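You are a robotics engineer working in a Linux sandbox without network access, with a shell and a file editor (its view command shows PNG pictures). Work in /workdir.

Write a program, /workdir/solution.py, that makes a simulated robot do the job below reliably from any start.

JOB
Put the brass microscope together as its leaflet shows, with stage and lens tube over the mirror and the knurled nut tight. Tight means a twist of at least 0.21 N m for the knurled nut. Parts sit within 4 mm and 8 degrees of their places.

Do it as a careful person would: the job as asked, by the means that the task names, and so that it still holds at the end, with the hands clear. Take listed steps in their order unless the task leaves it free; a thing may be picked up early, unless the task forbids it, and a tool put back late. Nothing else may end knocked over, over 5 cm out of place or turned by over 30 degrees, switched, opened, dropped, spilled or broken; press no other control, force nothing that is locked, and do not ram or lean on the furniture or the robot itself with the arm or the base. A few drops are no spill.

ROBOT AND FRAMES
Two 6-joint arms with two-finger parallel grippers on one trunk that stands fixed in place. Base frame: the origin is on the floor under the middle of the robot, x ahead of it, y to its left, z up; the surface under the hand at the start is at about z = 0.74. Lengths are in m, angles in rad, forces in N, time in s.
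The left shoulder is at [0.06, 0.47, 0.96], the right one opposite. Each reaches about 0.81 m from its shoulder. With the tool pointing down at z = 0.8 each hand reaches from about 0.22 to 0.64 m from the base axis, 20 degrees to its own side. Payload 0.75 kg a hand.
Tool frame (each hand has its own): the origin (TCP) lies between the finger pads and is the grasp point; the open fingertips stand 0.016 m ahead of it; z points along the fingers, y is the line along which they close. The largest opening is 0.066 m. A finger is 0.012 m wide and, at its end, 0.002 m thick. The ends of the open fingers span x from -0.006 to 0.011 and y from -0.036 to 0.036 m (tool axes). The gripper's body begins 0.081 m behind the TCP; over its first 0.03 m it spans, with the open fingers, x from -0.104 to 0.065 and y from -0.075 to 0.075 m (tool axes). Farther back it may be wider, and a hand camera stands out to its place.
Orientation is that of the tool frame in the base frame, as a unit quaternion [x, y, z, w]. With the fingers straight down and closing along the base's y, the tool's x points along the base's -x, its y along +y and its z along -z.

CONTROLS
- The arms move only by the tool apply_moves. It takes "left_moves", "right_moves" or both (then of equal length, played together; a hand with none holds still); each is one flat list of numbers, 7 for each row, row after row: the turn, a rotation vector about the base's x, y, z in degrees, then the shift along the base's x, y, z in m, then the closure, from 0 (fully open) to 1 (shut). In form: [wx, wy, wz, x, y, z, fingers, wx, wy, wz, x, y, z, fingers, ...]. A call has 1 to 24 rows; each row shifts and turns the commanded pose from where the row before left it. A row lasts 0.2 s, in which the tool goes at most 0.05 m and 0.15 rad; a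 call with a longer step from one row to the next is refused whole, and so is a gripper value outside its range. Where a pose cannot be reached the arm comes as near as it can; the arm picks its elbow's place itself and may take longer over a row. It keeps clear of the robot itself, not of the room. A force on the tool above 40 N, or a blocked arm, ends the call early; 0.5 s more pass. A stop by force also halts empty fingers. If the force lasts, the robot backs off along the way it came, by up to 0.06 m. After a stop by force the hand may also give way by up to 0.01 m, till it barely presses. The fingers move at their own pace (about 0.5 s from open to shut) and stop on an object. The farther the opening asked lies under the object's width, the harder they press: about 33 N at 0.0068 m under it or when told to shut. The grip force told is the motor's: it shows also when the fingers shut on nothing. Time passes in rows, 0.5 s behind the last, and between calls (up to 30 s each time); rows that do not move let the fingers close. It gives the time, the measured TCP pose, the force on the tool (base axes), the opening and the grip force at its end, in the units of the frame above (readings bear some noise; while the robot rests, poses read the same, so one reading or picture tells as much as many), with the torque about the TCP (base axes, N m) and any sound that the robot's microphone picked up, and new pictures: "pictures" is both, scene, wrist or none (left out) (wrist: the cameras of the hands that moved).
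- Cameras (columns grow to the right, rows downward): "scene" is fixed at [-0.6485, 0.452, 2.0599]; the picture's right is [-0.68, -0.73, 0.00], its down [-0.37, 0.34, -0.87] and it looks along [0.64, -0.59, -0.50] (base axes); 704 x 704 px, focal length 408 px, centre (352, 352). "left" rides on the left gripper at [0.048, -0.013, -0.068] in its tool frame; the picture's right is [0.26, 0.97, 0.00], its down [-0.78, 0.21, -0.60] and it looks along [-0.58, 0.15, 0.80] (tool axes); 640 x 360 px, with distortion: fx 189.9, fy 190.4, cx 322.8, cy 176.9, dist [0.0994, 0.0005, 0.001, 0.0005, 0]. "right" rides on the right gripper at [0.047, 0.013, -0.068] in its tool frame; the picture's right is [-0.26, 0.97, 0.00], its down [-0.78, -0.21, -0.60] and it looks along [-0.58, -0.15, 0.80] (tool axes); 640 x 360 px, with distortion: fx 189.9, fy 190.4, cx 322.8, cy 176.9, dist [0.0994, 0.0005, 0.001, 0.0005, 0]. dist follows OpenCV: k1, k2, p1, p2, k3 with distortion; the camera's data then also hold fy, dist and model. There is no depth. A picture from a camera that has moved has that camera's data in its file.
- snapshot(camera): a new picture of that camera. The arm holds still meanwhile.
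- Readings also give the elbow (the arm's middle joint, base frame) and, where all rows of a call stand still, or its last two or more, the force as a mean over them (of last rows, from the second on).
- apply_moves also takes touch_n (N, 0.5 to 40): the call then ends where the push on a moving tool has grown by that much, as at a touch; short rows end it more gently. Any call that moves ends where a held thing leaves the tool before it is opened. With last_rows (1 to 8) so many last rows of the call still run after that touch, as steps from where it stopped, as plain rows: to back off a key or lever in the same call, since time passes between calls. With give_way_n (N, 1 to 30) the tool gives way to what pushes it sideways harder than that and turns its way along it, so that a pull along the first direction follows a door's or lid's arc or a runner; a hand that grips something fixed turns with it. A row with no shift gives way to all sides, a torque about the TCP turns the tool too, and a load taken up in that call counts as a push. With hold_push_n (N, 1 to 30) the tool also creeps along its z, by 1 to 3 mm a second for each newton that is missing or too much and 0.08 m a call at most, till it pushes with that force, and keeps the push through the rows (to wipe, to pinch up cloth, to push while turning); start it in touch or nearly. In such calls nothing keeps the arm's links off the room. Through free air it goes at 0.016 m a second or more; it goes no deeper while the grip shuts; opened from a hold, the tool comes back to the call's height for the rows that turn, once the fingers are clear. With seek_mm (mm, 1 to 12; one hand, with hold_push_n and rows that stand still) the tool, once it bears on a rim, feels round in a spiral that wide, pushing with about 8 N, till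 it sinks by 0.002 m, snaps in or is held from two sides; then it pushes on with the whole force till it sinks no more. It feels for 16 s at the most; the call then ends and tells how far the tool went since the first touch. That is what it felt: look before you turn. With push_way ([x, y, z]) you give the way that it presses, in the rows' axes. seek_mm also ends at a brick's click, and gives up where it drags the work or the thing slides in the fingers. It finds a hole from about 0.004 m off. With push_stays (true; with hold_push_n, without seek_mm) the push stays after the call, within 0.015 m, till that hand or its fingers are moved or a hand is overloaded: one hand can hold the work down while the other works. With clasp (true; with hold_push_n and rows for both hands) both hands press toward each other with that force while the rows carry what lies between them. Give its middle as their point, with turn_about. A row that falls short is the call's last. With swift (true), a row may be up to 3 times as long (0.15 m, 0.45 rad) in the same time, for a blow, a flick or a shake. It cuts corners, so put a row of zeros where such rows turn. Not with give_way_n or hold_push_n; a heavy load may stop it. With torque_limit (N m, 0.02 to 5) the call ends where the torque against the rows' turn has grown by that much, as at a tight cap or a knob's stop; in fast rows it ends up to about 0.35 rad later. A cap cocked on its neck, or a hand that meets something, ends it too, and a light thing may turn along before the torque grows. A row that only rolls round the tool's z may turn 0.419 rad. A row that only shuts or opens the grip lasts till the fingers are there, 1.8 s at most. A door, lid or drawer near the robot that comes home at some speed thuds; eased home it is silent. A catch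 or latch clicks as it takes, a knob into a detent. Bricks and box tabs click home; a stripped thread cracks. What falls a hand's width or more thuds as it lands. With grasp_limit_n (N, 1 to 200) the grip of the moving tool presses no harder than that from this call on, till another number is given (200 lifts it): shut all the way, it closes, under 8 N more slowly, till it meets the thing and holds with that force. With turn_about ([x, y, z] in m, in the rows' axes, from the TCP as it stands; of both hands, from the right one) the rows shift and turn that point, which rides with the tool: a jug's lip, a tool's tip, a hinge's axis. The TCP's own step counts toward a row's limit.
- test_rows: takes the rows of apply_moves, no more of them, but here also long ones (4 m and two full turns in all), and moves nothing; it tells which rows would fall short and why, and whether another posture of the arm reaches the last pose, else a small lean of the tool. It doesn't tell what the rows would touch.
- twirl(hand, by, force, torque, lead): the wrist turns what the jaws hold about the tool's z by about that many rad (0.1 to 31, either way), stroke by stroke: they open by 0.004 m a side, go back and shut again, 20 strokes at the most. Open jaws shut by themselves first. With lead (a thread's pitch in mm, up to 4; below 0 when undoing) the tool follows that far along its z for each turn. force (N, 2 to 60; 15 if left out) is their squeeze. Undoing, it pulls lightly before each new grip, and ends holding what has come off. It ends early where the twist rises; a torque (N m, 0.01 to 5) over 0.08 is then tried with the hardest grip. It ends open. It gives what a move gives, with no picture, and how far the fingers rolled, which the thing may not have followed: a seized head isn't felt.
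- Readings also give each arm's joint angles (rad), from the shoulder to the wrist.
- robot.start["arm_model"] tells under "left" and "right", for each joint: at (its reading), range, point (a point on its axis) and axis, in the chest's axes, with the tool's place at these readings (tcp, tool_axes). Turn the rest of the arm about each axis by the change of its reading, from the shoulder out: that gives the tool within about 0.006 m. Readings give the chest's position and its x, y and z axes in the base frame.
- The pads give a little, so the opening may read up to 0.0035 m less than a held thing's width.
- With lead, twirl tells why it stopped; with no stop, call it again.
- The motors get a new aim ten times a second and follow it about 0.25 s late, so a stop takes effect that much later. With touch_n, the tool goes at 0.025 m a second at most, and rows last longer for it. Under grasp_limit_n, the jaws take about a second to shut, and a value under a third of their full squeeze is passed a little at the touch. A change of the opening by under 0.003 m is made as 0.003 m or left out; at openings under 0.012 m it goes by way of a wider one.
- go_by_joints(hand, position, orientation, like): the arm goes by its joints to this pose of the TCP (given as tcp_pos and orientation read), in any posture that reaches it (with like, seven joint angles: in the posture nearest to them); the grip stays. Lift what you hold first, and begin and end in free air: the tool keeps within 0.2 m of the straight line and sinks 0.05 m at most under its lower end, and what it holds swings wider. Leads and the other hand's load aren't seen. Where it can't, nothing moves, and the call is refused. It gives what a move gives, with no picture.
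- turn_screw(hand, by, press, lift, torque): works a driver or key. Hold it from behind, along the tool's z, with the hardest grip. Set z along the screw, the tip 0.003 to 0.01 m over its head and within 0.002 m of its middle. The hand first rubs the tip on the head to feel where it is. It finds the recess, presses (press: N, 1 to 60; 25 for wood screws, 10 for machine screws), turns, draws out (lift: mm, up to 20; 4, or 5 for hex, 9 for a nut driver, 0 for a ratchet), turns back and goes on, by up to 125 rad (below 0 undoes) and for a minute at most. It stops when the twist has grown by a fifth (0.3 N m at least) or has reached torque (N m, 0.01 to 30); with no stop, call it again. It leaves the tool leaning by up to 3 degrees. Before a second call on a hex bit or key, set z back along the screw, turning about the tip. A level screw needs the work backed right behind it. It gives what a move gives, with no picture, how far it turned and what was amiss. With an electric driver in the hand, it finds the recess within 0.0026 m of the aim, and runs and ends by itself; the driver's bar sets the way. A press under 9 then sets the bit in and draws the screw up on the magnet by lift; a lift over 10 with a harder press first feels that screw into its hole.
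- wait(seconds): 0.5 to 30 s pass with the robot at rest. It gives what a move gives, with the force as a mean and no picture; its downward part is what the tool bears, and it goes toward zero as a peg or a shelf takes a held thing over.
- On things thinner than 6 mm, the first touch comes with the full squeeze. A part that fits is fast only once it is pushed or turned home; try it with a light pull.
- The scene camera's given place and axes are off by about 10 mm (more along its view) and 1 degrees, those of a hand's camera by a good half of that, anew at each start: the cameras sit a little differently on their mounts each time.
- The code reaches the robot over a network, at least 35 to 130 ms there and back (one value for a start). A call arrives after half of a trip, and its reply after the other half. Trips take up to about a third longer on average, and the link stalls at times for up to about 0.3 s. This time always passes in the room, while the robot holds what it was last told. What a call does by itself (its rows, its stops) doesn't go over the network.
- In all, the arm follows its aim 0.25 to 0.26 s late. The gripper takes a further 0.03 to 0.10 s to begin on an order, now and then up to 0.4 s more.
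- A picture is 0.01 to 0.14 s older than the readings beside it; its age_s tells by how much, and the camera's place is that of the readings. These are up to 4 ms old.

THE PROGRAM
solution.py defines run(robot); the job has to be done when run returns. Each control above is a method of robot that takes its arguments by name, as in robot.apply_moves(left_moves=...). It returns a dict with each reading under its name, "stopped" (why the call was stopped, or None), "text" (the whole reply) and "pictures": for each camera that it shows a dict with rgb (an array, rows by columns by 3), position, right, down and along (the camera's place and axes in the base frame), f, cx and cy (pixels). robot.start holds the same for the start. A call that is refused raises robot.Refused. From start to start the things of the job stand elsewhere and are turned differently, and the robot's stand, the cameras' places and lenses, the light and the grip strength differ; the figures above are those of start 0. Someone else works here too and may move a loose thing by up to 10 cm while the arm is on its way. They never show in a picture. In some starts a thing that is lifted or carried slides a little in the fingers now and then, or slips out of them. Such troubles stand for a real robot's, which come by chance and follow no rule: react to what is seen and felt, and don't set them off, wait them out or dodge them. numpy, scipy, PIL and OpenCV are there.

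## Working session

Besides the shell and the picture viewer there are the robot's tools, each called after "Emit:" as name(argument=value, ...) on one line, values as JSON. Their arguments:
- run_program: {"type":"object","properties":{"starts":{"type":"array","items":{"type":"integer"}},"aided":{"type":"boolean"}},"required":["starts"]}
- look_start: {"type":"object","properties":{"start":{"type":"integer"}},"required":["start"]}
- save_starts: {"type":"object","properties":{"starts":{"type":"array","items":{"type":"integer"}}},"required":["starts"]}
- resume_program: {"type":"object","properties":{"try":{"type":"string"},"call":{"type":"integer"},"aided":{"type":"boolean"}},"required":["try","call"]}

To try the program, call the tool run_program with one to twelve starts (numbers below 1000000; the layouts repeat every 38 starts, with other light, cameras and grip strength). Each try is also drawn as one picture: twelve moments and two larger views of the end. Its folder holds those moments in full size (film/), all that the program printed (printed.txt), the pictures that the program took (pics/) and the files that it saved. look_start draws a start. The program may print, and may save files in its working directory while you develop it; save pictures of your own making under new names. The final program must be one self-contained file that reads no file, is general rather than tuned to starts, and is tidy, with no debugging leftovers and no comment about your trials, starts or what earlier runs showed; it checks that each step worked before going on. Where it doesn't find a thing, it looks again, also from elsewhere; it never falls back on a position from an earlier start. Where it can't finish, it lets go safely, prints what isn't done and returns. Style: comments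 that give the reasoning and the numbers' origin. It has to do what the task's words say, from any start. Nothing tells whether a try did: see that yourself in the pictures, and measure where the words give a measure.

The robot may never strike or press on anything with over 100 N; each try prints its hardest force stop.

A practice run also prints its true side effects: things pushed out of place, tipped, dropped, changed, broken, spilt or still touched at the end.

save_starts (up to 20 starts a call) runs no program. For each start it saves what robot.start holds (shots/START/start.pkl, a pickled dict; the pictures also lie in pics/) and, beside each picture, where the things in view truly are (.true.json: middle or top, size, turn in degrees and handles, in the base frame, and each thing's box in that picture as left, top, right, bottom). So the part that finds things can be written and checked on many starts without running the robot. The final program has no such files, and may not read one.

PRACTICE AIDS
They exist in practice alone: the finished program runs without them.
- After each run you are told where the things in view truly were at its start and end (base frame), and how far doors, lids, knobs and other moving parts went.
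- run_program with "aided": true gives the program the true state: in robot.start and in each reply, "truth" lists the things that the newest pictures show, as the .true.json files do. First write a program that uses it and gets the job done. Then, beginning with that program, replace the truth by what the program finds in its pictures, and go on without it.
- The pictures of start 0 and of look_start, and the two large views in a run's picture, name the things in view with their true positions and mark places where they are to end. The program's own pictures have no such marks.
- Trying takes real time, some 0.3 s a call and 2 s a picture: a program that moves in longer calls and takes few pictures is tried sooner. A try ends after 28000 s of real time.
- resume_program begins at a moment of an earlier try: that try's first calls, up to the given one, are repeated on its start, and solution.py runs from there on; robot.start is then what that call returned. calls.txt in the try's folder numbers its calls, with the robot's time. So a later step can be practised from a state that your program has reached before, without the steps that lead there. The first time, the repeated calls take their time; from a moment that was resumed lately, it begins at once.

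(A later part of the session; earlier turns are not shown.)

View /tmp/o.png

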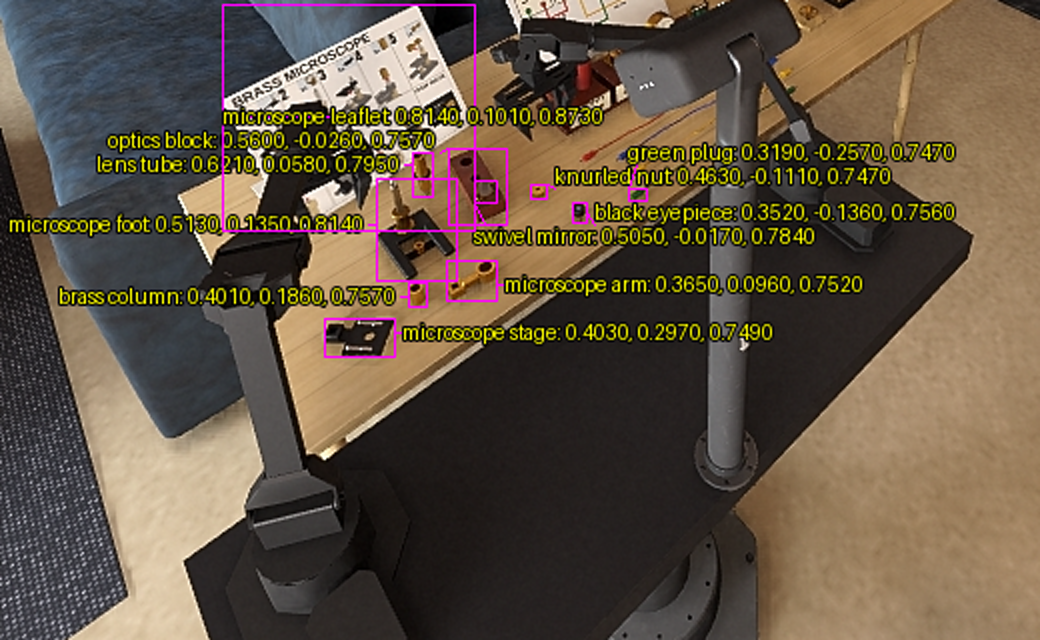

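```bash
cd /workdir; ls; wc -l src/*.py; ls dev; cat dev/build.sh; cat src/a_math.py src/b_solid.py
```

```text
dev
pics
runs
shots
solution.py
src
start0
    96 src/a_math.py
   135 src/b_solid.py
   254 src/c_view.py
   125 src/d_parts.py
   108 src/e_arm.py
   116 src/f_belief.py
   213 src/g_hand.py
   400 src/h_plan.py
   131 src/i_find.py
   355 src/j_sight.py
   369 src/k_job.py
  2302 total
P.json
Pnew.json
bench.py
build.sh
bundle.py
calls.py
crop.py
crops.py
dims.py
e1.py
e10.py
e11.py
e12.py
e13.py
e14.py
e2.py
e3.py
e4.py
e5.py
e6.py
e7.py
e8.py
e9.py
env.py
env2.py
ins.py
kin.py
layouts.py
lib0.py
lib1.py
logpics.py
main.py
maps.py
models.py
mont.py
offline.py
over.py
plansim.py
rec.py
rep.sh
samples.npy
samples.py
src_v1
src_v2
src_v3
src_v4
src_v5
src_v6
strokes.py
sub.py
track.py
cd /workdir; cat src/[a-z]_*.py dev/rec.py dev/${1:-main}.py > solution.py; python3 -m py_compile solution.py && rm -rf __pycache__ && wc -l solution.py
import collections
import functools

import cv2
import numpy as np
from scipy import ndimage
from scipy.spatial import ConvexHull
from scipy.spatial.transform import Rotation

MM = 1e-3
DEG = np.pi / 180
UP = np.array([0.0, 0.0, 1.0])


# ------------------------------------------------------------------ poses
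# A pose is a 4 x 4 matrix. A small change of a pose is six numbers in the
# pose's own frame: a rotation vector, then a shift.

def rot(x=0.0, y=0.0, z=0.0):
    return cv2.Rodrigues(np.array([x, y, z], float))[0]


def rotvec(matrix):
    return Rotation.from_matrix(matrix[..., :3, :3]).as_rotvec()


def pose(turn=None, at=(0, 0, 0)):
    out = np.eye(4)
    if turn is not None:
        out[:3, :3] = turn
    out[:3, 3] = at
    return out


def shift(x=0.0, y=0.0, z=0.0):
    return pose(at=(x, y, z))


def inv(p):
    return pose(p[:3, :3].T, -p[:3, :3].T @ p[:3, 3])


def apply(p, points):
    return np.asarray(points) @ p[:3, :3].T + p[:3, 3]


def changed(p, change):
    return p @ pose(rot(*change[:3]), change[3:])


def change_from(a, b):
    step = inv(a) @ b
    return np.r_[rotvec(step), step[:3, 3]]


def difference(a, b):
    """The turn and the shift that take pose a to pose b, along the room's axes."""
    return np.concatenate([rotvec(b[..., :3, :3] @ a[..., :3, :3].swapaxes(-1, -2)), (b - a)[..., :3, 3]], -1)


def moved(p, by):
    return pose(rot(*by[:3]) @ p[:3, :3], p[:3, 3] + by[3:])


def raised(p, height):
    return shift(z=height) @ p


def straight(start, goal, stride=15 * MM, turn=6 * DEG):
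    """Poses on the straight way from one pose to another, both included."""
    whole = difference(start, goal)
    count = 2 + int(max(norm(whole[3:]) / stride, norm(whole[:3]) / turn))
    return np.array([moved(start, whole * part) for part in np.linspace(0, 1, count)])


def carry_change(p):
    """The matrix that takes a change in frame a to frame b, for p = a as seen from b."""
    turn = p[:3, :3]
    return np.block([[turn, np.zeros((3, 3))], [np.cross(p[:3, 3], turn.T).T, turn]])


def spread(turn, move):
    """Covariance of a pose from standard deviations, each one number or three."""
    return np.diag(np.r_[np.broadcast_to(turn, 3), np.broadcast_to(move, 3)] ** 2)


def heading(p):
    return np.arctan2(p[1, 0], p[0, 0])


def wrap(angle):
    return (angle + np.pi) % (2 * np.pi) - np.pi


def norm(v):
    return np.linalg.norm(v, axis=-1)


# ------------------------------------------------------------------ solids
WOOD, BRASS, BLACK, STEEL, RED, SHADE, ANY = range(7)


class Hull:
    """A convex shape: its planes, and its edges with the normals of the two faces at each."""

    def __init__(self, points):
        self.points = np.asarray(points, float)
        hull = ConvexHull(self.points)
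        self.planes = hull.equations[np.unique(hull.equations.round(6), axis=0, return_index=True)[1]]
        face, side = np.nonzero(hull.neighbors > np.arange(len(hull.neighbors))[:, None])
        normals = np.stack([hull.equations[face, :3], hull.equations[hull.neighbors[face, side], :3]], 1)
        bend = (normals[:, 0] * normals[:, 1]).sum(1)
        real = bend < 1 - 1e-7
        self.ends = np.c_[hull.simplices[face, (side + 1) % 3], hull.simplices[face, (side + 2) % 3]][real]
        self.normals = normals[real]
        self.sharp = bend[real] < np.cos(35 * DEG)
        self.triangles = self.points[hull.simplices]

    def contains(self, points):
        return (points @ self.planes[:, :3].T + self.planes[:, 3]).max(-1) < 1e-6

    def skin(self, spacing):
        """Points all over the surface."""
        points = []
        for a, b, c in self.triangles:
            n = int(max(norm(a - b), norm(b - c), norm(c - a)) / spacing) + 1
            i, j = np.nonzero(np.add.outer(np.arange(n + 1), np.arange(n + 1)) <= n)
            points.append(a + np.outer(i / n, b - a) + np.outer(j / n, c - a))
        return np.vstack(points)

    def span(self, origin, rays, margin=0.0):
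        """Where each ray enters and leaves the shape, and the normals there."""
        slope = rays @ self.planes[:, :3].T
        slope[np.abs(slope) < 1e-9] = 1e-9
        t = (margin - self.planes[:, :3] @ origin - self.planes[:, 3]) / slope
        enter, leave = np.where(slope < 0, t, -np.inf), np.where(slope > 0, t, np.inf)
        return enter.max(1), leave.min(1), self.planes[enter.argmax(1), :3], self.planes[leave.argmin(1), :3]


class Solid:
    """A convex piece of one material, with a convex hole if it has one. Points are in mm."""

    def __init__(self, stuff, points, hole=None):
        self.stuff = stuff
        self.hull = Hull(np.asarray(points) * MM)
        self.hole = None if hole is None else Hull(np.asarray(hole) * MM)
        self.middle = (self.hull.points.min(0) + self.hull.points.max(0)) / 2
        self.radius = norm(self.hull.points - self.middle).max()

    def contains(self, points):
        return self.hull.contains(points) & ~(self.hole.contains(points) if self.hole else np.False_)

    def cast(self, origin, rays):
        """For the unit rays that hit: their numbers, the distance, the normal and the material."""
        towards = self.middle - origin
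        near = np.nonzero(towards @ towards - (rays @ towards) ** 2 < self.radius ** 2)[0]
        enter, leave, normal, _ = self.hull.span(origin, rays[near])
        stuff = np.full(len(near), self.stuff)
        if self.hole is not None:
            first, last, _, wall = self.hole.span(origin, rays[near], 1e-5)
            inside = (first < enter) & (last > enter)
            enter = np.where(inside, last, enter)
            normal[inside], stuff[inside] = -wall[inside], SHADE
        hit = (enter < leave) & (enter > 0)
        return near[hit], enter[hit], normal[hit], stuff[hit]


class Body:
    """Solids that move as one, for keeping clear of things. Holes count as filled."""

    def __init__(self, solids):
        self.planes = np.vstack([solid.hull.planes for solid in solids])
        self.firsts = np.cumsum([0] + [len(solid.hull.planes) for solid in solids[:-1]])
        self.corners = np.vstack([solid.hull.points for solid in solids])
        self.middle = (self.corners.min(0) + self.corners.max(0)) / 2
        self.radius = norm(self.corners - self.middle).max()

    def distance(self, points, place=np.eye(4)):
        """At least how far each point lies outside, with the body at this place."""
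        planes = self.planes @ inv(place)
        return np.maximum.reduceat(planes[:, :3] @ points.T + planes[:, 3:], self.firsts).min(0)


def box(x, y, z):
    return np.array([(a, b, c) for a in x for b in y for c in z], float)


def slab(x, y, height, top, bottom, corner):
    """A box on the table with rounded edges; the last three numbers are their radii."""
    steps = np.linspace(0, np.pi / 2, 4)
    points = []
    for radius, level, way in ((top, height - top, 1), (bottom, bottom, -1)):
        for rise in steps:
            bend = corner * np.cos(rise) + 0.01
            for angle in steps:
                dx, dy = radius * (1 - np.cos(rise)) + bend * (1 - np.array([np.cos(angle), np.sin(angle)]))
                points.append(box((x[0] + dx, x[1] - dx), (y[0] + dy, y[1] - dy), [level + way * radius * np.sin(rise)]))
    return np.vstack(points)


def lathe(*profile, x=0.0):
    """A round shape about an upright axis at x, from (diameter, height) pairs."""
    angle = np.arange(24) * np.pi / 12
    # 0.503: a polygon of 24 sides with the circle's mean radius.
    return np.vstack([np.c_[x + 0.503 * d * np.cos(angle), 0.503 * d * np.sin(angle), np.full(24, z)]
                      for d, z in profile])


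def drum(diameter, low, high, x=0.0):
    return lathe((diameter, low), (diameter, high), x=x)


def square(side, low, high):
    return box((-side / 2, side / 2), (-side / 2, side / 2), (low, high))


def cast(things, rays):
    """What the camera's rays meet first among things, a list of (solids, pose in the camera)."""
    depth = np.full(len(rays), np.inf)
    normal = np.zeros((len(rays), 3))
    stuff = np.full(len(rays), WOOD)
    owner = np.full(len(rays), -1)
    for number, (solids, place) in enumerate(things):
        origin, local = inv(place)[:3, 3], rays @ place[:3, :3]
        for solid in solids:
            which, far, facing, material = solid.cast(origin, local)
            first = far < depth[which]
            which = which[first]
            depth[which], stuff[which], owner[which] = far[first], material[first], number
            normal[which] = facing[first] @ place[:3, :3].T
    return depth, normal, stuff, owner
```

```bash
cd /workdir; cat src/d_parts.py src/e_arm.py
```

```text
# ------------------------------------------------------------------ the kit
# All sizes are in mm and were measured in pictures of the parts. A part's frame
# is the one it has in the microscope: z up, x from the post towards the mirror,
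# the origin at its lowest level.
TABLE = 0.74
OPTICAL_AXIS = 60.0  # from the post


class Hold:
    """A way to pinch a part: the point between the pads, `depth` behind the fingertips, and the opening there.

    sides: the headings that the tool's x may have in the part's frame. A hold that
    isn't firm will do for moving the part about, but not for fitting it."""

    def __init__(self, pinch, depth, width, sides=(0,), firm=True):
        self.pinch, self.depth, self.width = np.multiply(pinch, MM), depth * MM, width * MM
        self.sides, self.firm = np.multiply(sides, DEG), firm


class Part:
    """A thing's shape, the ways to hold it and its place in the microscope.

    seat: where its origin ends in the foot's frame. base: the part that takes it.
    travel: how far it goes down to the seat from where it may first touch, and
    from where it fits snugly."""

    def __init__(self, solids, holds=(), seat=(0, 0, 0), base="foot", travel=(0, 0), round=False):
        self.solids, self.body, self.holds, self.round = solids, Body(solids), holds, round
        self.seat, self.base = pose(at=np.multiply(seat, MM)), base
        self.travel, self.snug = np.multiply(travel, MM)
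        points = np.vstack([solid.hull.skin(4 * MM) for solid in solids])
        self.points = points[np.unique(np.rint(points / (5 * MM)), axis=0, return_index=True)[1]]
        self.height = points[:, 2].max()
        # For finding it in pictures: points inside, with their materials, and points close round it.
        points = np.random.default_rng(0).uniform(points.min(0) - 9 * MM, points.max(0) + 9 * MM, (20000, 3))
        stuff = self.stuff_at(points)
        solid = np.isin(stuff, (BRASS, BLACK, STEEL, RED))
        self.inside, self.stuff = points[solid][:120], stuff[solid][:120]
        self.around = points[np.abs(self.body.distance(points) - 7 * MM) < 2 * MM][:200]
        self.outward = self.around - self.points[norm(self.around[:, None] - self.points).argmin(1)]
        self.colour = max((BRASS, BLACK, RED), key=list(self.stuff).count)
        self.rests = self.ways_to_rest(points[solid].mean(0))

    def stuff_at(self, points):
        return np.max([np.where(solid.contains(points), solid.stuff, -1) for solid in self.solids], 0)

    def ways_to_rest(self, centre):
        """Its poses on the table: upright first, then on every other side that has the centre of mass over it."""
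        hull, rests = Hull(self.body.corners), [shift(z=TABLE)]
        for plane in hull.planes[np.argsort(-hull.planes @ np.r_[centre, 1])]:
            up = -plane[:3]
            alike = [abs(rest[2, 2] - up[2]) < 0.2 if self.round else rest[2, :3] @ up > 0.9 for rest in rests]
            if hull.contains(centre + up * (plane @ np.r_[centre, 1])) and not any(alike):
                turn = rot(y=-np.arccos(np.clip(up[2], -1, 1))) @ rot(z=-np.arctan2(up[1], up[0]))
                rests.append(pose(turn, (0, 0, TABLE - plane[3])))
        return rests


def on_swivel(points):
    """The mirror's disc leans by 40 degrees about an axis 32.6 mm above the peg's end."""
    return points @ rot(y=40 * DEG).T + (0, 0, 32.6)


PARTS = {
    "foot": Part([
        Solid(BLACK, slab((-24.1, 22.7), (-49.7, 49.7), 16.9, 4.2, 8, 5.3)),
        *[Solid(BLACK, slab((12.7, 110.3), y, 18.9, 8, 8.8, 5.9)) for y in ((27.2, 50), (-50, -27.2))],
        Solid(BLACK, box((51.2, 68.8), (-30, 30), (0, 4.8))),
        Solid(BRASS, drum(17.8, 4.8, 19.5, OPTICAL_AXIS), drum(6.8, 5.8, 19.5, OPTICAL_AXIS)),
        Solid(BRASS, drum(35.8, 18.9, 20.8)),
        Solid(BRASS, drum(23, 20.8, 60.1)),
        Solid(BRASS, drum(33.5, 60.1, 63.4)),
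        Solid(STEEL, np.vstack([square(11.9, 63.4, 130.7), square(7.5, 131.2, 132.6)])),
        Solid(STEEL, lathe((7.5, 132.6), (7.5, 147.7), (5.9, 148.5))),
    ], [Hold((0, 0, 78), 10, 11.9, (0, 90, 180, 270))]),
    "block": Part([
        Solid(RED, box((-85, 85), (-30, 30), (0, 33.5))),
        *[Solid(SHADE, drum(d, 32.5, 33.6, x)) for d, x in ((10, 56), (19.8, 0), (24.9, -55))],
    ]),
    "mirror": Part([
        Solid(BRASS, drum(6.5, 0, 14)),
        Solid(BRASS, box((-5.7, 5.7), (-19.3, 19.3), (14, 15.6))),
        *[Solid(BRASS, box((-5.7, 5.7), (side * 17.3, side * 19.3), (15.6, 38.4))) for side in (1, -1)],
        Solid(BRASS, on_swivel(drum(33, -2, 2))),
        Solid(ANY, on_swivel(drum(30, 0, 2.2))),
    ], [Hold((0, 0, 30), 11, 38.5, (0, 180))], seat=(OPTICAL_AXIS, 0, 6), travel=(13.5, 13.5)),
    "stage": Part([
        Solid(BLACK, square(25.5, 0, 17.9), square(12.3, 0, 17.9)),
        Solid(BLACK, box((12.75, 24.1), (-13, 13), (0, 4.4))),
        Solid(BLACK, box((24.1, 92), (-35, 35), (0, 4.5)), drum(15.3, 0, 4.5, OPTICAL_AXIS)),
        *[Solid(STEEL, box((35.4, 74.1), (side * 21.6, side * 26.5), (4.5, 5.6))) for side in (1, -1)],
    ], [Hold((0, 0, 14), 7.5, 25.5, (90, 270)), Hold((1, 0, 11), 9, 25.5, (0, 180), firm=False),
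        Hold((0, 0, 15), 6.5, 36, (45, 135, 225, 315), firm=False)], seat=(0, 0, 63.7), travel=(84.8, 67.5)),
    "column": Part([
        Solid(BRASS, drum(24.8, 0, 34.3), drum(17.2, 0, 34.3)),
    ], [Hold((0, 0, 20), 11, 24.8)], seat=(0, 0, 81.7), travel=(66.8, 49.5), round=True),
    "arm": Part([
        Solid(BRASS, square(25.5, 0, 17.7), square(12.3, 0, 17.7)),
        Solid(BRASS, box((12.75, 44.5), (-6.6, 6.6), (2.6, 14.9))),
        Solid(BRASS, drum(33.8, 0, 24, OPTICAL_AXIS), drum(23.9, 0, 24, OPTICAL_AXIS)),
    ], [Hold((1, 0, 11), 9, 25.5, (0, 180)),
        Hold((OPTICAL_AXIS, 0, 14), 10, 33.8, (0, 25, 50, 130, 155, 180, 205, 230, 310, 335), firm=False)],
        seat=(0, 0, 115.8), travel=(32.7, 15.4)),
    # The nut's seat is where it meets the thread.
    "nut": Part([
        Solid(BRASS, drum(29.6, 4.3, 15), drum(7.9, 4.3, 15)),
        Solid(BRASS, drum(16, 0, 4.3), drum(7.9, 0, 4.3)),
    ], [Hold((0, 0, 11), 6.5, 29.6)], seat=(0, 0, 141), travel=(7.5, 7.5), round=True),
    "tube": Part([
        Solid(STEEL, drum(12.2, 0, 16.1)),
        Solid(BRASS, lathe((16.7, 16.1), (23.4, 19.9), (23.4, 56.4))),
        Solid(BLACK, drum(33, 56.4, 60.8)),
        Solid(BRASS, drum(23.4, 60.8, 111), drum(18.8, 81, 111)),
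    ], [Hold((0, 0, 90), 12, 23.4)], seat=(OPTICAL_AXIS, 0, 83.4), base="arm", travel=(56.4, 36.5), round=True),
    "eyepiece": Part([
        Solid(STEEL, drum(17.6, 0, 20.6)),
        Solid(BLACK, drum(26.3, 20.6, 32.3)),
        Solid(STEEL, drum(9.9, 31.3, 32.4)),
    ], [Hold((0, 0, 27), 8, 26.3)], seat=(OPTICAL_AXIS, 0, 173.8), base="tube", travel=(20.6, 20.6), round=True),
}
PEG_HOLE = shift(56 * MM, 0, 20 * MM)  # where the mirror stands in the block
THREAD = 7.5 * MM  # how far the nut is screwed down
ORDER = ("mirror", "stage", "column", "arm", "nut", "tube", "eyepiece")  # the leaflet's


# ------------------------------------------------------------------ the robot
SIDES = ("left", "right")
FULL_GAP = 66 * MM
FINGERTIP = np.array([2.0, 0, 15.5]) * MM  # the middle between the fingers' ends, in the tool frame
PAD_MIDDLE = 2.5 * MM  # along the tool's x


def mount(side):
    """The hand camera in the tool frame, as it is meant to sit."""
    s = 1 if side == "left" else -1
    axes = [[0.2564 * s, -0.7757, -0.5766], [0.9666, 0.206 * s, 0.1527 * s], [0, -0.5965, 0.8026]]
    return pose(Rotation.from_matrix(axes).as_matrix(), (0.0475, -0.0127 * s, -0.068))


@functools.lru_cache
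def fingers(gap_mm):
    """Both fingers' blades, then their roots, in the tool frame; measured in the hand's pictures."""
    blade = np.vstack([box((-1.9, 8.2), (0, 1.8), [15.2]), box((-16.9, 17.5), (3, 17), [-28])])
    root = np.vstack([box((-17.4, 18), (2.5, 18), [-26]), box([40], (4, 26), [-50]), box((-24, 40), (4, 26), [-72])])
    return [Solid(BLACK, (piece + (0, gap_mm / 2, 0)) * (1, side, 1)) for piece in (blade, root) for side in (1, -1)]


@functools.lru_cache
def jaws(gap_mm):
    return Body(fingers(gap_mm))


# The fingers' rail, the camera, the bracket at the back and the wrist in the tool frame, measured in
# the other hand's pictures; then the forearm as seen from the wrist.
PALM = Body([Solid(BLACK, box((-29, 29), (-76, 76), (-114, -78))),
             Solid(BLACK, box((27, 67), (-30, 30), (-102, -66))),
             Solid(BLACK, np.vstack([box((-106, -27), (-38, 38), [-101]), box((-128, -27), (-38, 38), (-160, -130))])),
             Solid(BLACK, box((-45, 45), (-45, 45), (-240, -111)))])
FOREARM = Body([Solid(BLACK, box((-300, 0), (-45, 45), (-45, 45)))])


def about(axis, angle):
    """Turns about x, y or z (0, 1, 2) by each of these angles."""
    i, j = (axis + 1) % 3, (axis + 2) % 3
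    out = np.zeros(np.shape(angle) + (4, 4)) + np.eye(4)
    out[..., i, i] = out[..., j, j] = np.cos(angle)
    out[..., j, i], out[..., i, j] = np.sin(angle), -np.sin(angle)
    return out


class Arm:
    """The six joints that move, with the lengths and ranges of the robot's arm_model."""
    AXES = (2, 1, 1, 0, 1, 0)
    UPPER, FOREARM, HAND = np.array([0.06, 0, 0.3]), 0.3, 0.19975
    LINKS = (np.eye(4), pose(rot(y=-np.pi / 2), UPPER), shift(FOREARM), np.eye(4), np.eye(4),
             pose(rot(y=np.pi / 2), (HAND, 0, 0)))
    STOPS = np.array([[-3.04, -1.8, 0.33, -3.04, -1.8, -3.04], [3.04, 1.21, 3.09, 3.04, 2.19, 3.04]])
    # For planning: clear of the stops, of a stretched elbow and of a straight wrist.
    LOW = np.array([-2.9, -1.7, 0.55, -2.9, 0.3, -2.95])
    HIGH = np.array([2.9, 1.17, 2.9, 2.9, 2.1, 2.95])

    def __init__(self, side):
        s = -1 if side == "left" else 1
        self.signs = np.array([s, 1, 1, s, 1, s])
        self.shoulder = np.array([0.06, -0.47 * s, 0.96])

    def frames(self, joints):
        """Each joint's frame, and last the tool's."""
        frames = [pose(at=self.shoulder)]
        for number, (axis, link) in enumerate(zip(self.AXES, self.LINKS)):
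            frames.append(frames[-1] @ about(axis, self.signs[number] * joints[..., number]) @ link)
        return frames

    def tool(self, joints):
        return self.frames(joints)[-1]

    def slopes(self, joints):
        """The change of the tool's pose for each joint's turn."""
        *frames, tool = self.frames(joints)
        return np.array([carry_change(inv(tool) @ frame)[:, axis] for frame, axis in zip(frames, self.AXES)]).T * self.signs

    def joints(self, tool):
        """The joints for one tool pose or many; a pose out of reach gives a stretched elbow."""
        wrist = tool[..., :3, 3] - self.HAND * tool[..., :3, 2] - self.shoulder
        upper, crank = norm(self.UPPER), np.arctan2(self.UPPER[0], self.UPPER[2])
        bend = np.arccos(np.clip((norm(wrist) ** 2 - upper ** 2 - self.FOREARM ** 2) / (2 * upper * self.FOREARM), -1, 1))
        swing = np.arctan2(wrist[..., 1], wrist[..., 0])
        lift = (np.arctan2(norm(wrist[..., :2]), wrist[..., 2]) - crank
                - np.arctan2(self.FOREARM * np.sin(bend), upper + self.FOREARM * np.cos(bend)))
        rest = about(1, np.pi / 2 - lift - bend - crank) @ about(2, -swing) @ tool @ about(1, -np.pi / 2)
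        return self.signs * np.stack([swing, lift, bend + crank, np.arctan2(rest[..., 1, 0], -rest[..., 2, 0]),
                                      np.arccos(np.clip(rest[..., 0, 0], -1, 1)),
                                      np.arctan2(rest[..., 0, 1], rest[..., 0, 2])], -1)

    def within_reach(self, tools):
        return self.tool(np.clip(self.joints(tools), *self.STOPS))

    def lifted(self, joints, heights):
        """The joints with the tool raised by each height, and drawn in where it would get out of reach."""
        tools = np.array([raised(self.tool(joints), height) for height in heights])
        wrists = tools[:, :3, 3] - self.HAND * tools[:, :3, 2] - self.shoulder
        reach = np.sqrt(max(0.57, norm(wrists[0])) ** 2 - wrists[:, 2:] ** 2)
        tools[:, :2, 3] -= wrists[:, :2] * np.maximum(0, 1 - reach / norm(wrists[:, :2])[:, None])
        return np.clip(self.joints(tools), np.minimum(self.LOW, joints), np.maximum(self.HIGH, joints))

    def room(self, joints):
        """The least angle left to any joint; below zero the pose is out of reach."""
        return np.minimum(joints - self.LOW, self.HIGH - joints).min(-1)


ARMS = {side: Arm(side) for side in SIDES}
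```

```bash
cd /workdir; cat src/f_belief.py src/g_hand.py
```

```text
# ------------------------------------------------------------------ belief
# The tool truly lies some degrees and millimetres from where the motors read it.
# Nearly all of that is a fixed offset in each joint and in the camera's mount;
# what is left (the "slack") changes as the posture does.
JOINT_DOUBT = np.array([1.1, 0.7, 0.8, 2.5, 1.8, 2.2]) * DEG
MOUNT_DOUBT = spread(0.5 * DEG, np.array([3.5, 3.5, 8]) * MM)
SLACK = spread(0.22 * DEG, 1.0 * MM)
SLACK_MEMORY = 2.0  # rad of joint travel


class Belief:
    """Where everything is, as one extended Kalman filter.

    Each frame hangs on a parent: the room (None), an arm, a tool or the foot. So
    a picture of any known thing also corrects the arm that took it."""

    def __init__(self):
        self.parent, self.local, self.slot = {}, {}, {}
        self.covariance = np.zeros((0, 0))
        self.read, self.offset = {}, {}
        for side in SIDES:
            self.offset[side] = np.zeros(6)
            self.reserve(side + " arm", np.diag(JOINT_DOUBT ** 2))
            self.add(side, side + " arm", np.eye(4), SLACK)
            self.add(side + " camera", side, mount(side), MOUNT_DOUBT)

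    def reserve(self, name, covariance):
        if name not in self.slot:
            self.slot[name] = slice(len(self.covariance), len(self.covariance) + 6)
            self.covariance = np.pad(self.covariance, (0, 6))
        slot = self.slot[name]
        self.covariance[slot] = self.covariance[:, slot] = 0
        self.covariance[slot, slot] = covariance

    def add(self, name, parent, local, covariance):
        self.parent[name], self.local[name] = parent, local
        self.reserve(name, covariance)

    def forget(self, name):
        self.parent.pop(name, None)

    def things(self):
        return [name for name in PARTS if name in self.parent]

    def loosen(self, name, covariance):
        # How a round part is turned about its axis neither shows nor matters.
        counts = [1, 1, not (name in PARTS and PARTS[name].round), 1, 1, 1]
        self.covariance[self.slot[name], self.slot[name]] += covariance * np.outer(counts, counts)

    def set_joints(self, side, joints):
        kept = np.exp(-norm(joints - self.read.get(side, joints)) / SLACK_MEMORY)
        self.read[side] = joints
        self.local[side] = changed(np.eye(4), kept * change_from(np.eye(4), self.local[side]))
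        self.covariance[self.slot[side]] *= kept
        self.covariance[:, self.slot[side]] *= kept
        self.loosen(side, (1 - kept ** 2) * SLACK)

    def locate(self, name):
        """A frame's pose in the room, and how it changes with the filter's state."""
        slope = np.zeros((6, len(self.covariance)))
        if name is None:
            return np.eye(4), slope
        if name not in self.parent:
            side = name.split()[0]
            joints = self.read[side] + self.offset[side]
            slope[:, self.slot[name]] = ARMS[side].slopes(joints)
            return ARMS[side].tool(joints), slope
        place, slope = self.locate(self.parent[name])
        slope = carry_change(inv(self.local[name])) @ slope
        slope[:, self.slot[name]] += np.eye(6)
        return place @ self.local[name], slope

    def place(self, name):
        if name is None:
            return np.eye(4)
        if name not in self.parent:
            side = name.split()[0]
            return ARMS[side].tool(self.read[side] + self.offset[side])
        return self.place(self.parent[name]) @ self.local[name]

    def between(self, frame, name):
        """The pose of `name` in `frame`, and how it changes with the state."""
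        (a, a_slope), (b, b_slope) = self.locate(frame), self.locate(name)
        return inv(a) @ b, b_slope - carry_change(inv(b) @ a) @ a_slope

    def doubt(self, frame, name):
        slope = self.between(frame, name)[1]
        return slope @ self.covariance @ slope.T

    def hang(self, name, parent):
        """From now on the thing moves with this parent."""
        self.local[name], slope = self.between(parent, name)
        self.parent[name] = parent
        change = np.eye(len(self.covariance))
        change[self.slot[name]] = slope
        self.covariance = change @ self.covariance @ change.T

    def measure(self, frame, name, information, pull, noise=np.zeros((6, 6))):
        """Take in a measurement of `name` in `frame`; pull is the information times its difference from the belief."""
        slope = self.between(frame, name)[1]
        across = self.covariance @ slope.T
        gain = across @ np.linalg.inv(np.eye(6) + information @ (slope @ across + noise))
        self.covariance -= gain @ information @ across.T
        self.covariance = (self.covariance + self.covariance.T) / 2
        step = gain @ pull
        for side in SIDES:
            self.offset[side] = self.offset[side] + step[self.slot[side + " arm"]]
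        for each in self.parent:
            self.local[each] = changed(self.local[each], step[self.slot[each]])

    def know(self, frame, name, local, turn, move):
        """Take in that `name` has this pose in `frame`, to within these deviations; what is unknown is infinite."""
        information = np.diag(1 / np.diag(spread(turn, move)))
        self.measure(frame, name, information, information @ change_from(self.between(frame, name)[0], local))


# ------------------------------------------------------------------ moving
class Trouble(Exception):
    """A step didn't work out; `names` are the things whose places are now in doubt."""

    def __init__(self, what, *names):
        super().__init__(what)
        self.names = names


class Hopeless(Exception):
    """Trying again won't help."""


class Hand:
    """Moves one arm to true poses.

    The joints are soft (about 0.3 N for each millimetre at the tool) and have
    friction, so the command has to lead the tool. Quick moves leave an error of
    several millimetres. Near things the hand goes in short steps, each of which
    takes out most of the last one's error; that holds it to about a millimetre."""
    GAIN = 0.7
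    MOST_LEAD = np.array([4 * DEG] * 3 + [12 * MM, 12 * MM, 18 * MM])  # some 5 N on anything in the way
    STIFFNESS = np.array([75, 170, 150, 65, 100, 25])  # N m per rad, from the forces read at a known lead
    HOIST = 1.5 * DEG  # the shoulder's friction: it needs this much more lead to rise than to sink

    def __init__(self, rig, side):
        self.rig, self.belief, self.side, self.arm = rig, rig.belief, side, ARMS[side]
        self.command = None
        self.astray = False  # a row fell short, so the robot's commanded pose isn't known
        self.rising = False
        self.low = False  # the fingers, or what they hold, may be next to something
        self.lag = 0.0  # how far the tool trails its command when it sinks freely
        self.closure = 0.0
        self.holds = None
        self.tried = []  # the parts and grips with which a move went wrong

    def read(self, reply):
        # The TCP's position is told more finely than the joints are.
        self.reading = self.arm.tool(np.delete(reply[self.side + "_joint angles"], 2))
        self.reading[:3, 3] = reply[self.side + "_tcp_pos"]
        self.joints = self.arm.joints(self.reading)
        self.gap = reply[self.side + "_finger_gap"]
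        self.twist = self.reading[:3, 2] @ reply[self.side + "_ft_torque"]
        self.belief.set_joints(self.side, self.joints)
        self.halted = bool(reply.get("stopped"))
        if self.command is None or self.halted:
            self.command, self.rising, self.astray = self.reading, False, False
        elif any(key.startswith(self.side) and "reach" in key for key in reply):
            self.command, self.astray = self.reading, True

    @property
    def place(self):
        return self.belief.place(self.side)

    @property
    def command_joints(self):
        return self.arm.joints(self.command)

    def joints_for(self, tool):
        """What the motors read when the tool truly has this pose."""
        return self.arm.joints(tool @ inv(self.belief.local[self.side])) - self.belief.offset[self.side]

    def roll_angle(self, joints):
        """The last joint's angle, clockwise as seen from the wrist."""
        return self.arm.signs[5] * joints[5]

    def hoisted(self, joints, part):
        return self.arm.tool(joints - np.multiply.outer(part, [0, self.HOIST, 0, 0, 0, 0]))

    def play(self, commands, rest=0, picture=False, **options):
        """Send commanded poses as rows, then `rest` rows that stand still."""
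        commands = [*commands, *[commands[-1] if len(commands) else self.command] * rest]
        for first in range(0, len(commands), 24):
            tools = np.array([self.command, *self.arm.within_reach(np.array(commands[first:first + 24]))])
            rows = difference(tools[:-1], tools[1:]) / np.repeat([DEG, 1], 3)
            rows = np.c_[rows, np.full(len(rows), self.closure)]
            self.command = tools[-1]
            shows = "wrist" if picture and first + 24 >= len(commands) else "none"
            reply = self.rig.call("apply_moves", **{self.side + "_moves": rows.ravel().tolist()}, pictures=shows, **options)
            if reply["stopped"] or self.astray:
                break
        if self.holds and self.gap < min(hold.width for hold in PARTS[self.holds].holds) - 5 * MM:
            raise Trouble(f"the {self.holds} slipped out of the fingers", self.holds)
        if reply["stopped"] and "torque_limit" not in options:
            raise Trouble(f"the {self.side} hand was stopped: {reply['stopped']}")
        return reply

    def regain(self):
        """Give the robot a commanded pose that is known again; only for free air."""
        self.rig.call("go_by_joints", hand=self.side, position=self.reading[:3, 3].tolist(),
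                      orientation=Rotation.from_matrix(self.reading[:3, :3]).as_quat().tolist(),
                      like=np.insert(self.joints, 2, 0).tolist())
        self.rising = self.astray = False

    def follow(self, way, pace=0.035):
        """Go quickly through these closely spaced joint positions, `pace` metres a row."""
        if self.astray:
            self.regain()
        steps = difference(self.arm.tool(way[:-1]), self.arm.tool(way[1:]))
        # A row may turn by 0.15 rad; the move starts and ends gently.
        rows = np.r_[0, np.cumsum(np.maximum(norm(steps[:, 3:]) / pace, norm(steps[:, :3]) / 0.115))]
        speed = np.r_[0.25, 0.6, np.ones(int(rows[-1])), 0.6, 0.25]
        marks = np.r_[0, np.cumsum(speed)] / speed.sum() * rows[-1]
        aims = np.array([np.interp(marks, rows, angles) for angles in way.T]).T
        # The present lead fades on the way, and the shoulder gets its own wherever it has to rise.
        lead = difference(self.arm.tool(aims[0]), self.command)
        commands, hoist = [], 0.0
        for number, (before, aim) in enumerate(zip(aims, aims[1:]), 1):
            hoist = np.clip(hoist + np.clip((before[1] - aim[1]) / DEG, -0.34, 0.34), 0, 1)
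            commands.append(moved(self.hoisted(aim, hoist), lead * max(0, 1 - number / 4)))
        self.rising, self.lag = hoist > 0.5, 0.0
        self.play(commands, rest=2)
        if self.astray:
            raise Trouble(f"the {self.side} arm didn't reach a pose on its way")

    def step(self, aim, onward, gain=GAIN, most_lead=MOST_LEAD, push=None):
        """Move the command on from one true pose to the next, and towards `aim` by a part of the error there.

        With `push`, the height isn't steered: the command lies that much lower than free sinking needs."""
        aim, onward = self.joints_for(np.array([aim, onward]))
        before, self.low = self.reading, True
        lead = difference(self.hoisted(aim, self.rising), self.command) + gain * difference(before, self.arm.tool(aim))
        goal = self.arm.tool(onward)
        climb = (goal - before)[2, 3]
        self.rising = push is None and climb > (-1.5 * MM if self.rising else 4 * MM)
        lead = np.clip(lead, -most_lead, most_lead)
        if push is not None:
            lead[5] = -climb - self.lag - push
        self.play(straight(self.command, moved(self.hoisted(onward, self.rising), lead), 5 * MM, 1.5 * DEG)[1:])
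        if push is None and (before - self.reading)[2, 3] > 2.5 * MM:
            self.lag += 0.6 * ((self.reading - self.command)[2, 3] - self.lag)

    def steer(self, goal, tolerance=1.2 * MM, point=(0, 0, 0), stride=10 * MM, tries=8, **options):
        """Straight to a true pose nearby, till `point` of the tool's frame is within `tolerance` sideways."""
        way = straight(self.place, goal, stride, 10 * DEG)
        for aim, onward in zip(way, way[1:]):
            self.step(aim, onward, **options)
        for _ in range(tries):
            off = apply(goal, point) - apply(self.place, point)
            # Friction in the shoulder makes the height the least exact, and the hardest to win back.
            if max(norm(off[:2]), -off[2] / 1.5, off[2] / 3.5, norm(difference(self.place, goal)[:3]) / 12) < tolerance:
                break
            self.step(goal, goal, **options)
        return apply(self.place, point) - apply(goal, point)

    def rise(self, height):
        """Straight up, slowly at first while the fingers may still be next to something."""
        start = self.place
        marks = [0, *np.arange(5 * MM, min(height, 20 * MM), 7 * MM), *np.arange(30 * MM, height, 20 * MM), height]
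        for low, high in zip(marks, marks[1:]):
            self.step(raised(start, low), raised(start, high))
        for _ in range(4):
            if (self.place - start)[2, 3] > height - 5 * MM:
                break
            self.step(raised(start, height), raised(start, height))
        self.low = False

    def drag(self, goal, force):
        """Pull something heavy up to 30 mm towards a true pose; each joint leads by its share of the force."""
        way = straight(self.place, goal, 5 * MM, 1.5 * DEG)[:7]
        pull = force * (goal - self.place)[:3, 3] / norm((goal - self.place)[:3, 3])
        lead = difference(self.reading, self.command)
        commands = [self.command]
        for tool, joints in zip(way, self.joints_for(way)):
            torques = self.arm.slopes(joints)[3:].T @ tool[:3, :3].T @ pull
            commands += [*straight(commands[-1], moved(self.arm.tool(joints + torques / self.STIFFNESS), lead), 8 * MM)[1:]]
        self.play(commands[1:], rest=1)
        self.play(straight(self.command, moved(self.reading, lead), 10 * MM)[1:])

    def roll(self, angle):
        """Turn quickly about the tool's own axis; such a row may have 0.419 rad."""
        self.play(self.command @ about(2, np.linspace(0, angle, 2 + int(abs(angle) / 0.4))[1:]), rest=1)

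    def wind(self, angle):
        """Turn clockwise about the pads' middle; returns the twist that this took, with the wrist's own friction."""
        turns = about(2, np.linspace(0, angle, 2 + int(angle / 0.14))[1:])
        self.play(self.command @ shift(PAD_MIDDLE) @ turns @ shift(-PAD_MIDDLE), rest=1, torque_limit=0.25)
        return -self.twist

    def set_gap(self, gap, **options):
        self.closure = float(np.clip(1 - gap / FULL_GAP, 0, 1))
        self.play([], rest=2, **options)

    def shut(self, force):
        self.set_gap(0, grasp_limit_n=force)
        self.play([], rest=3)


class Rig:
    """The robot, and what is believed about it and the parts."""

    def __init__(self, robot):
        self.robot = robot
        self.belief = Belief()
        self.hands = {side: Hand(self, side) for side in SIDES}
        for hand in self.hands.values():
            hand.read(robot.start)

    def call(self, name, **arguments):
        try:
            reply = getattr(self.robot, name)(**arguments)
        except self.robot.Refused as refusal:
            raise Trouble(f"a move was refused ({refusal})") from None
        for hand in self.hands.values():
            hand.read(reply)
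        return reply

    def picture(self, hand):
        view = View(hand.play([], rest=1, picture=True)["pictures"][hand.side])
        view.side, view.joints, view.gap = hand.side, hand.joints, round(hand.gap / MM)
        return view
```

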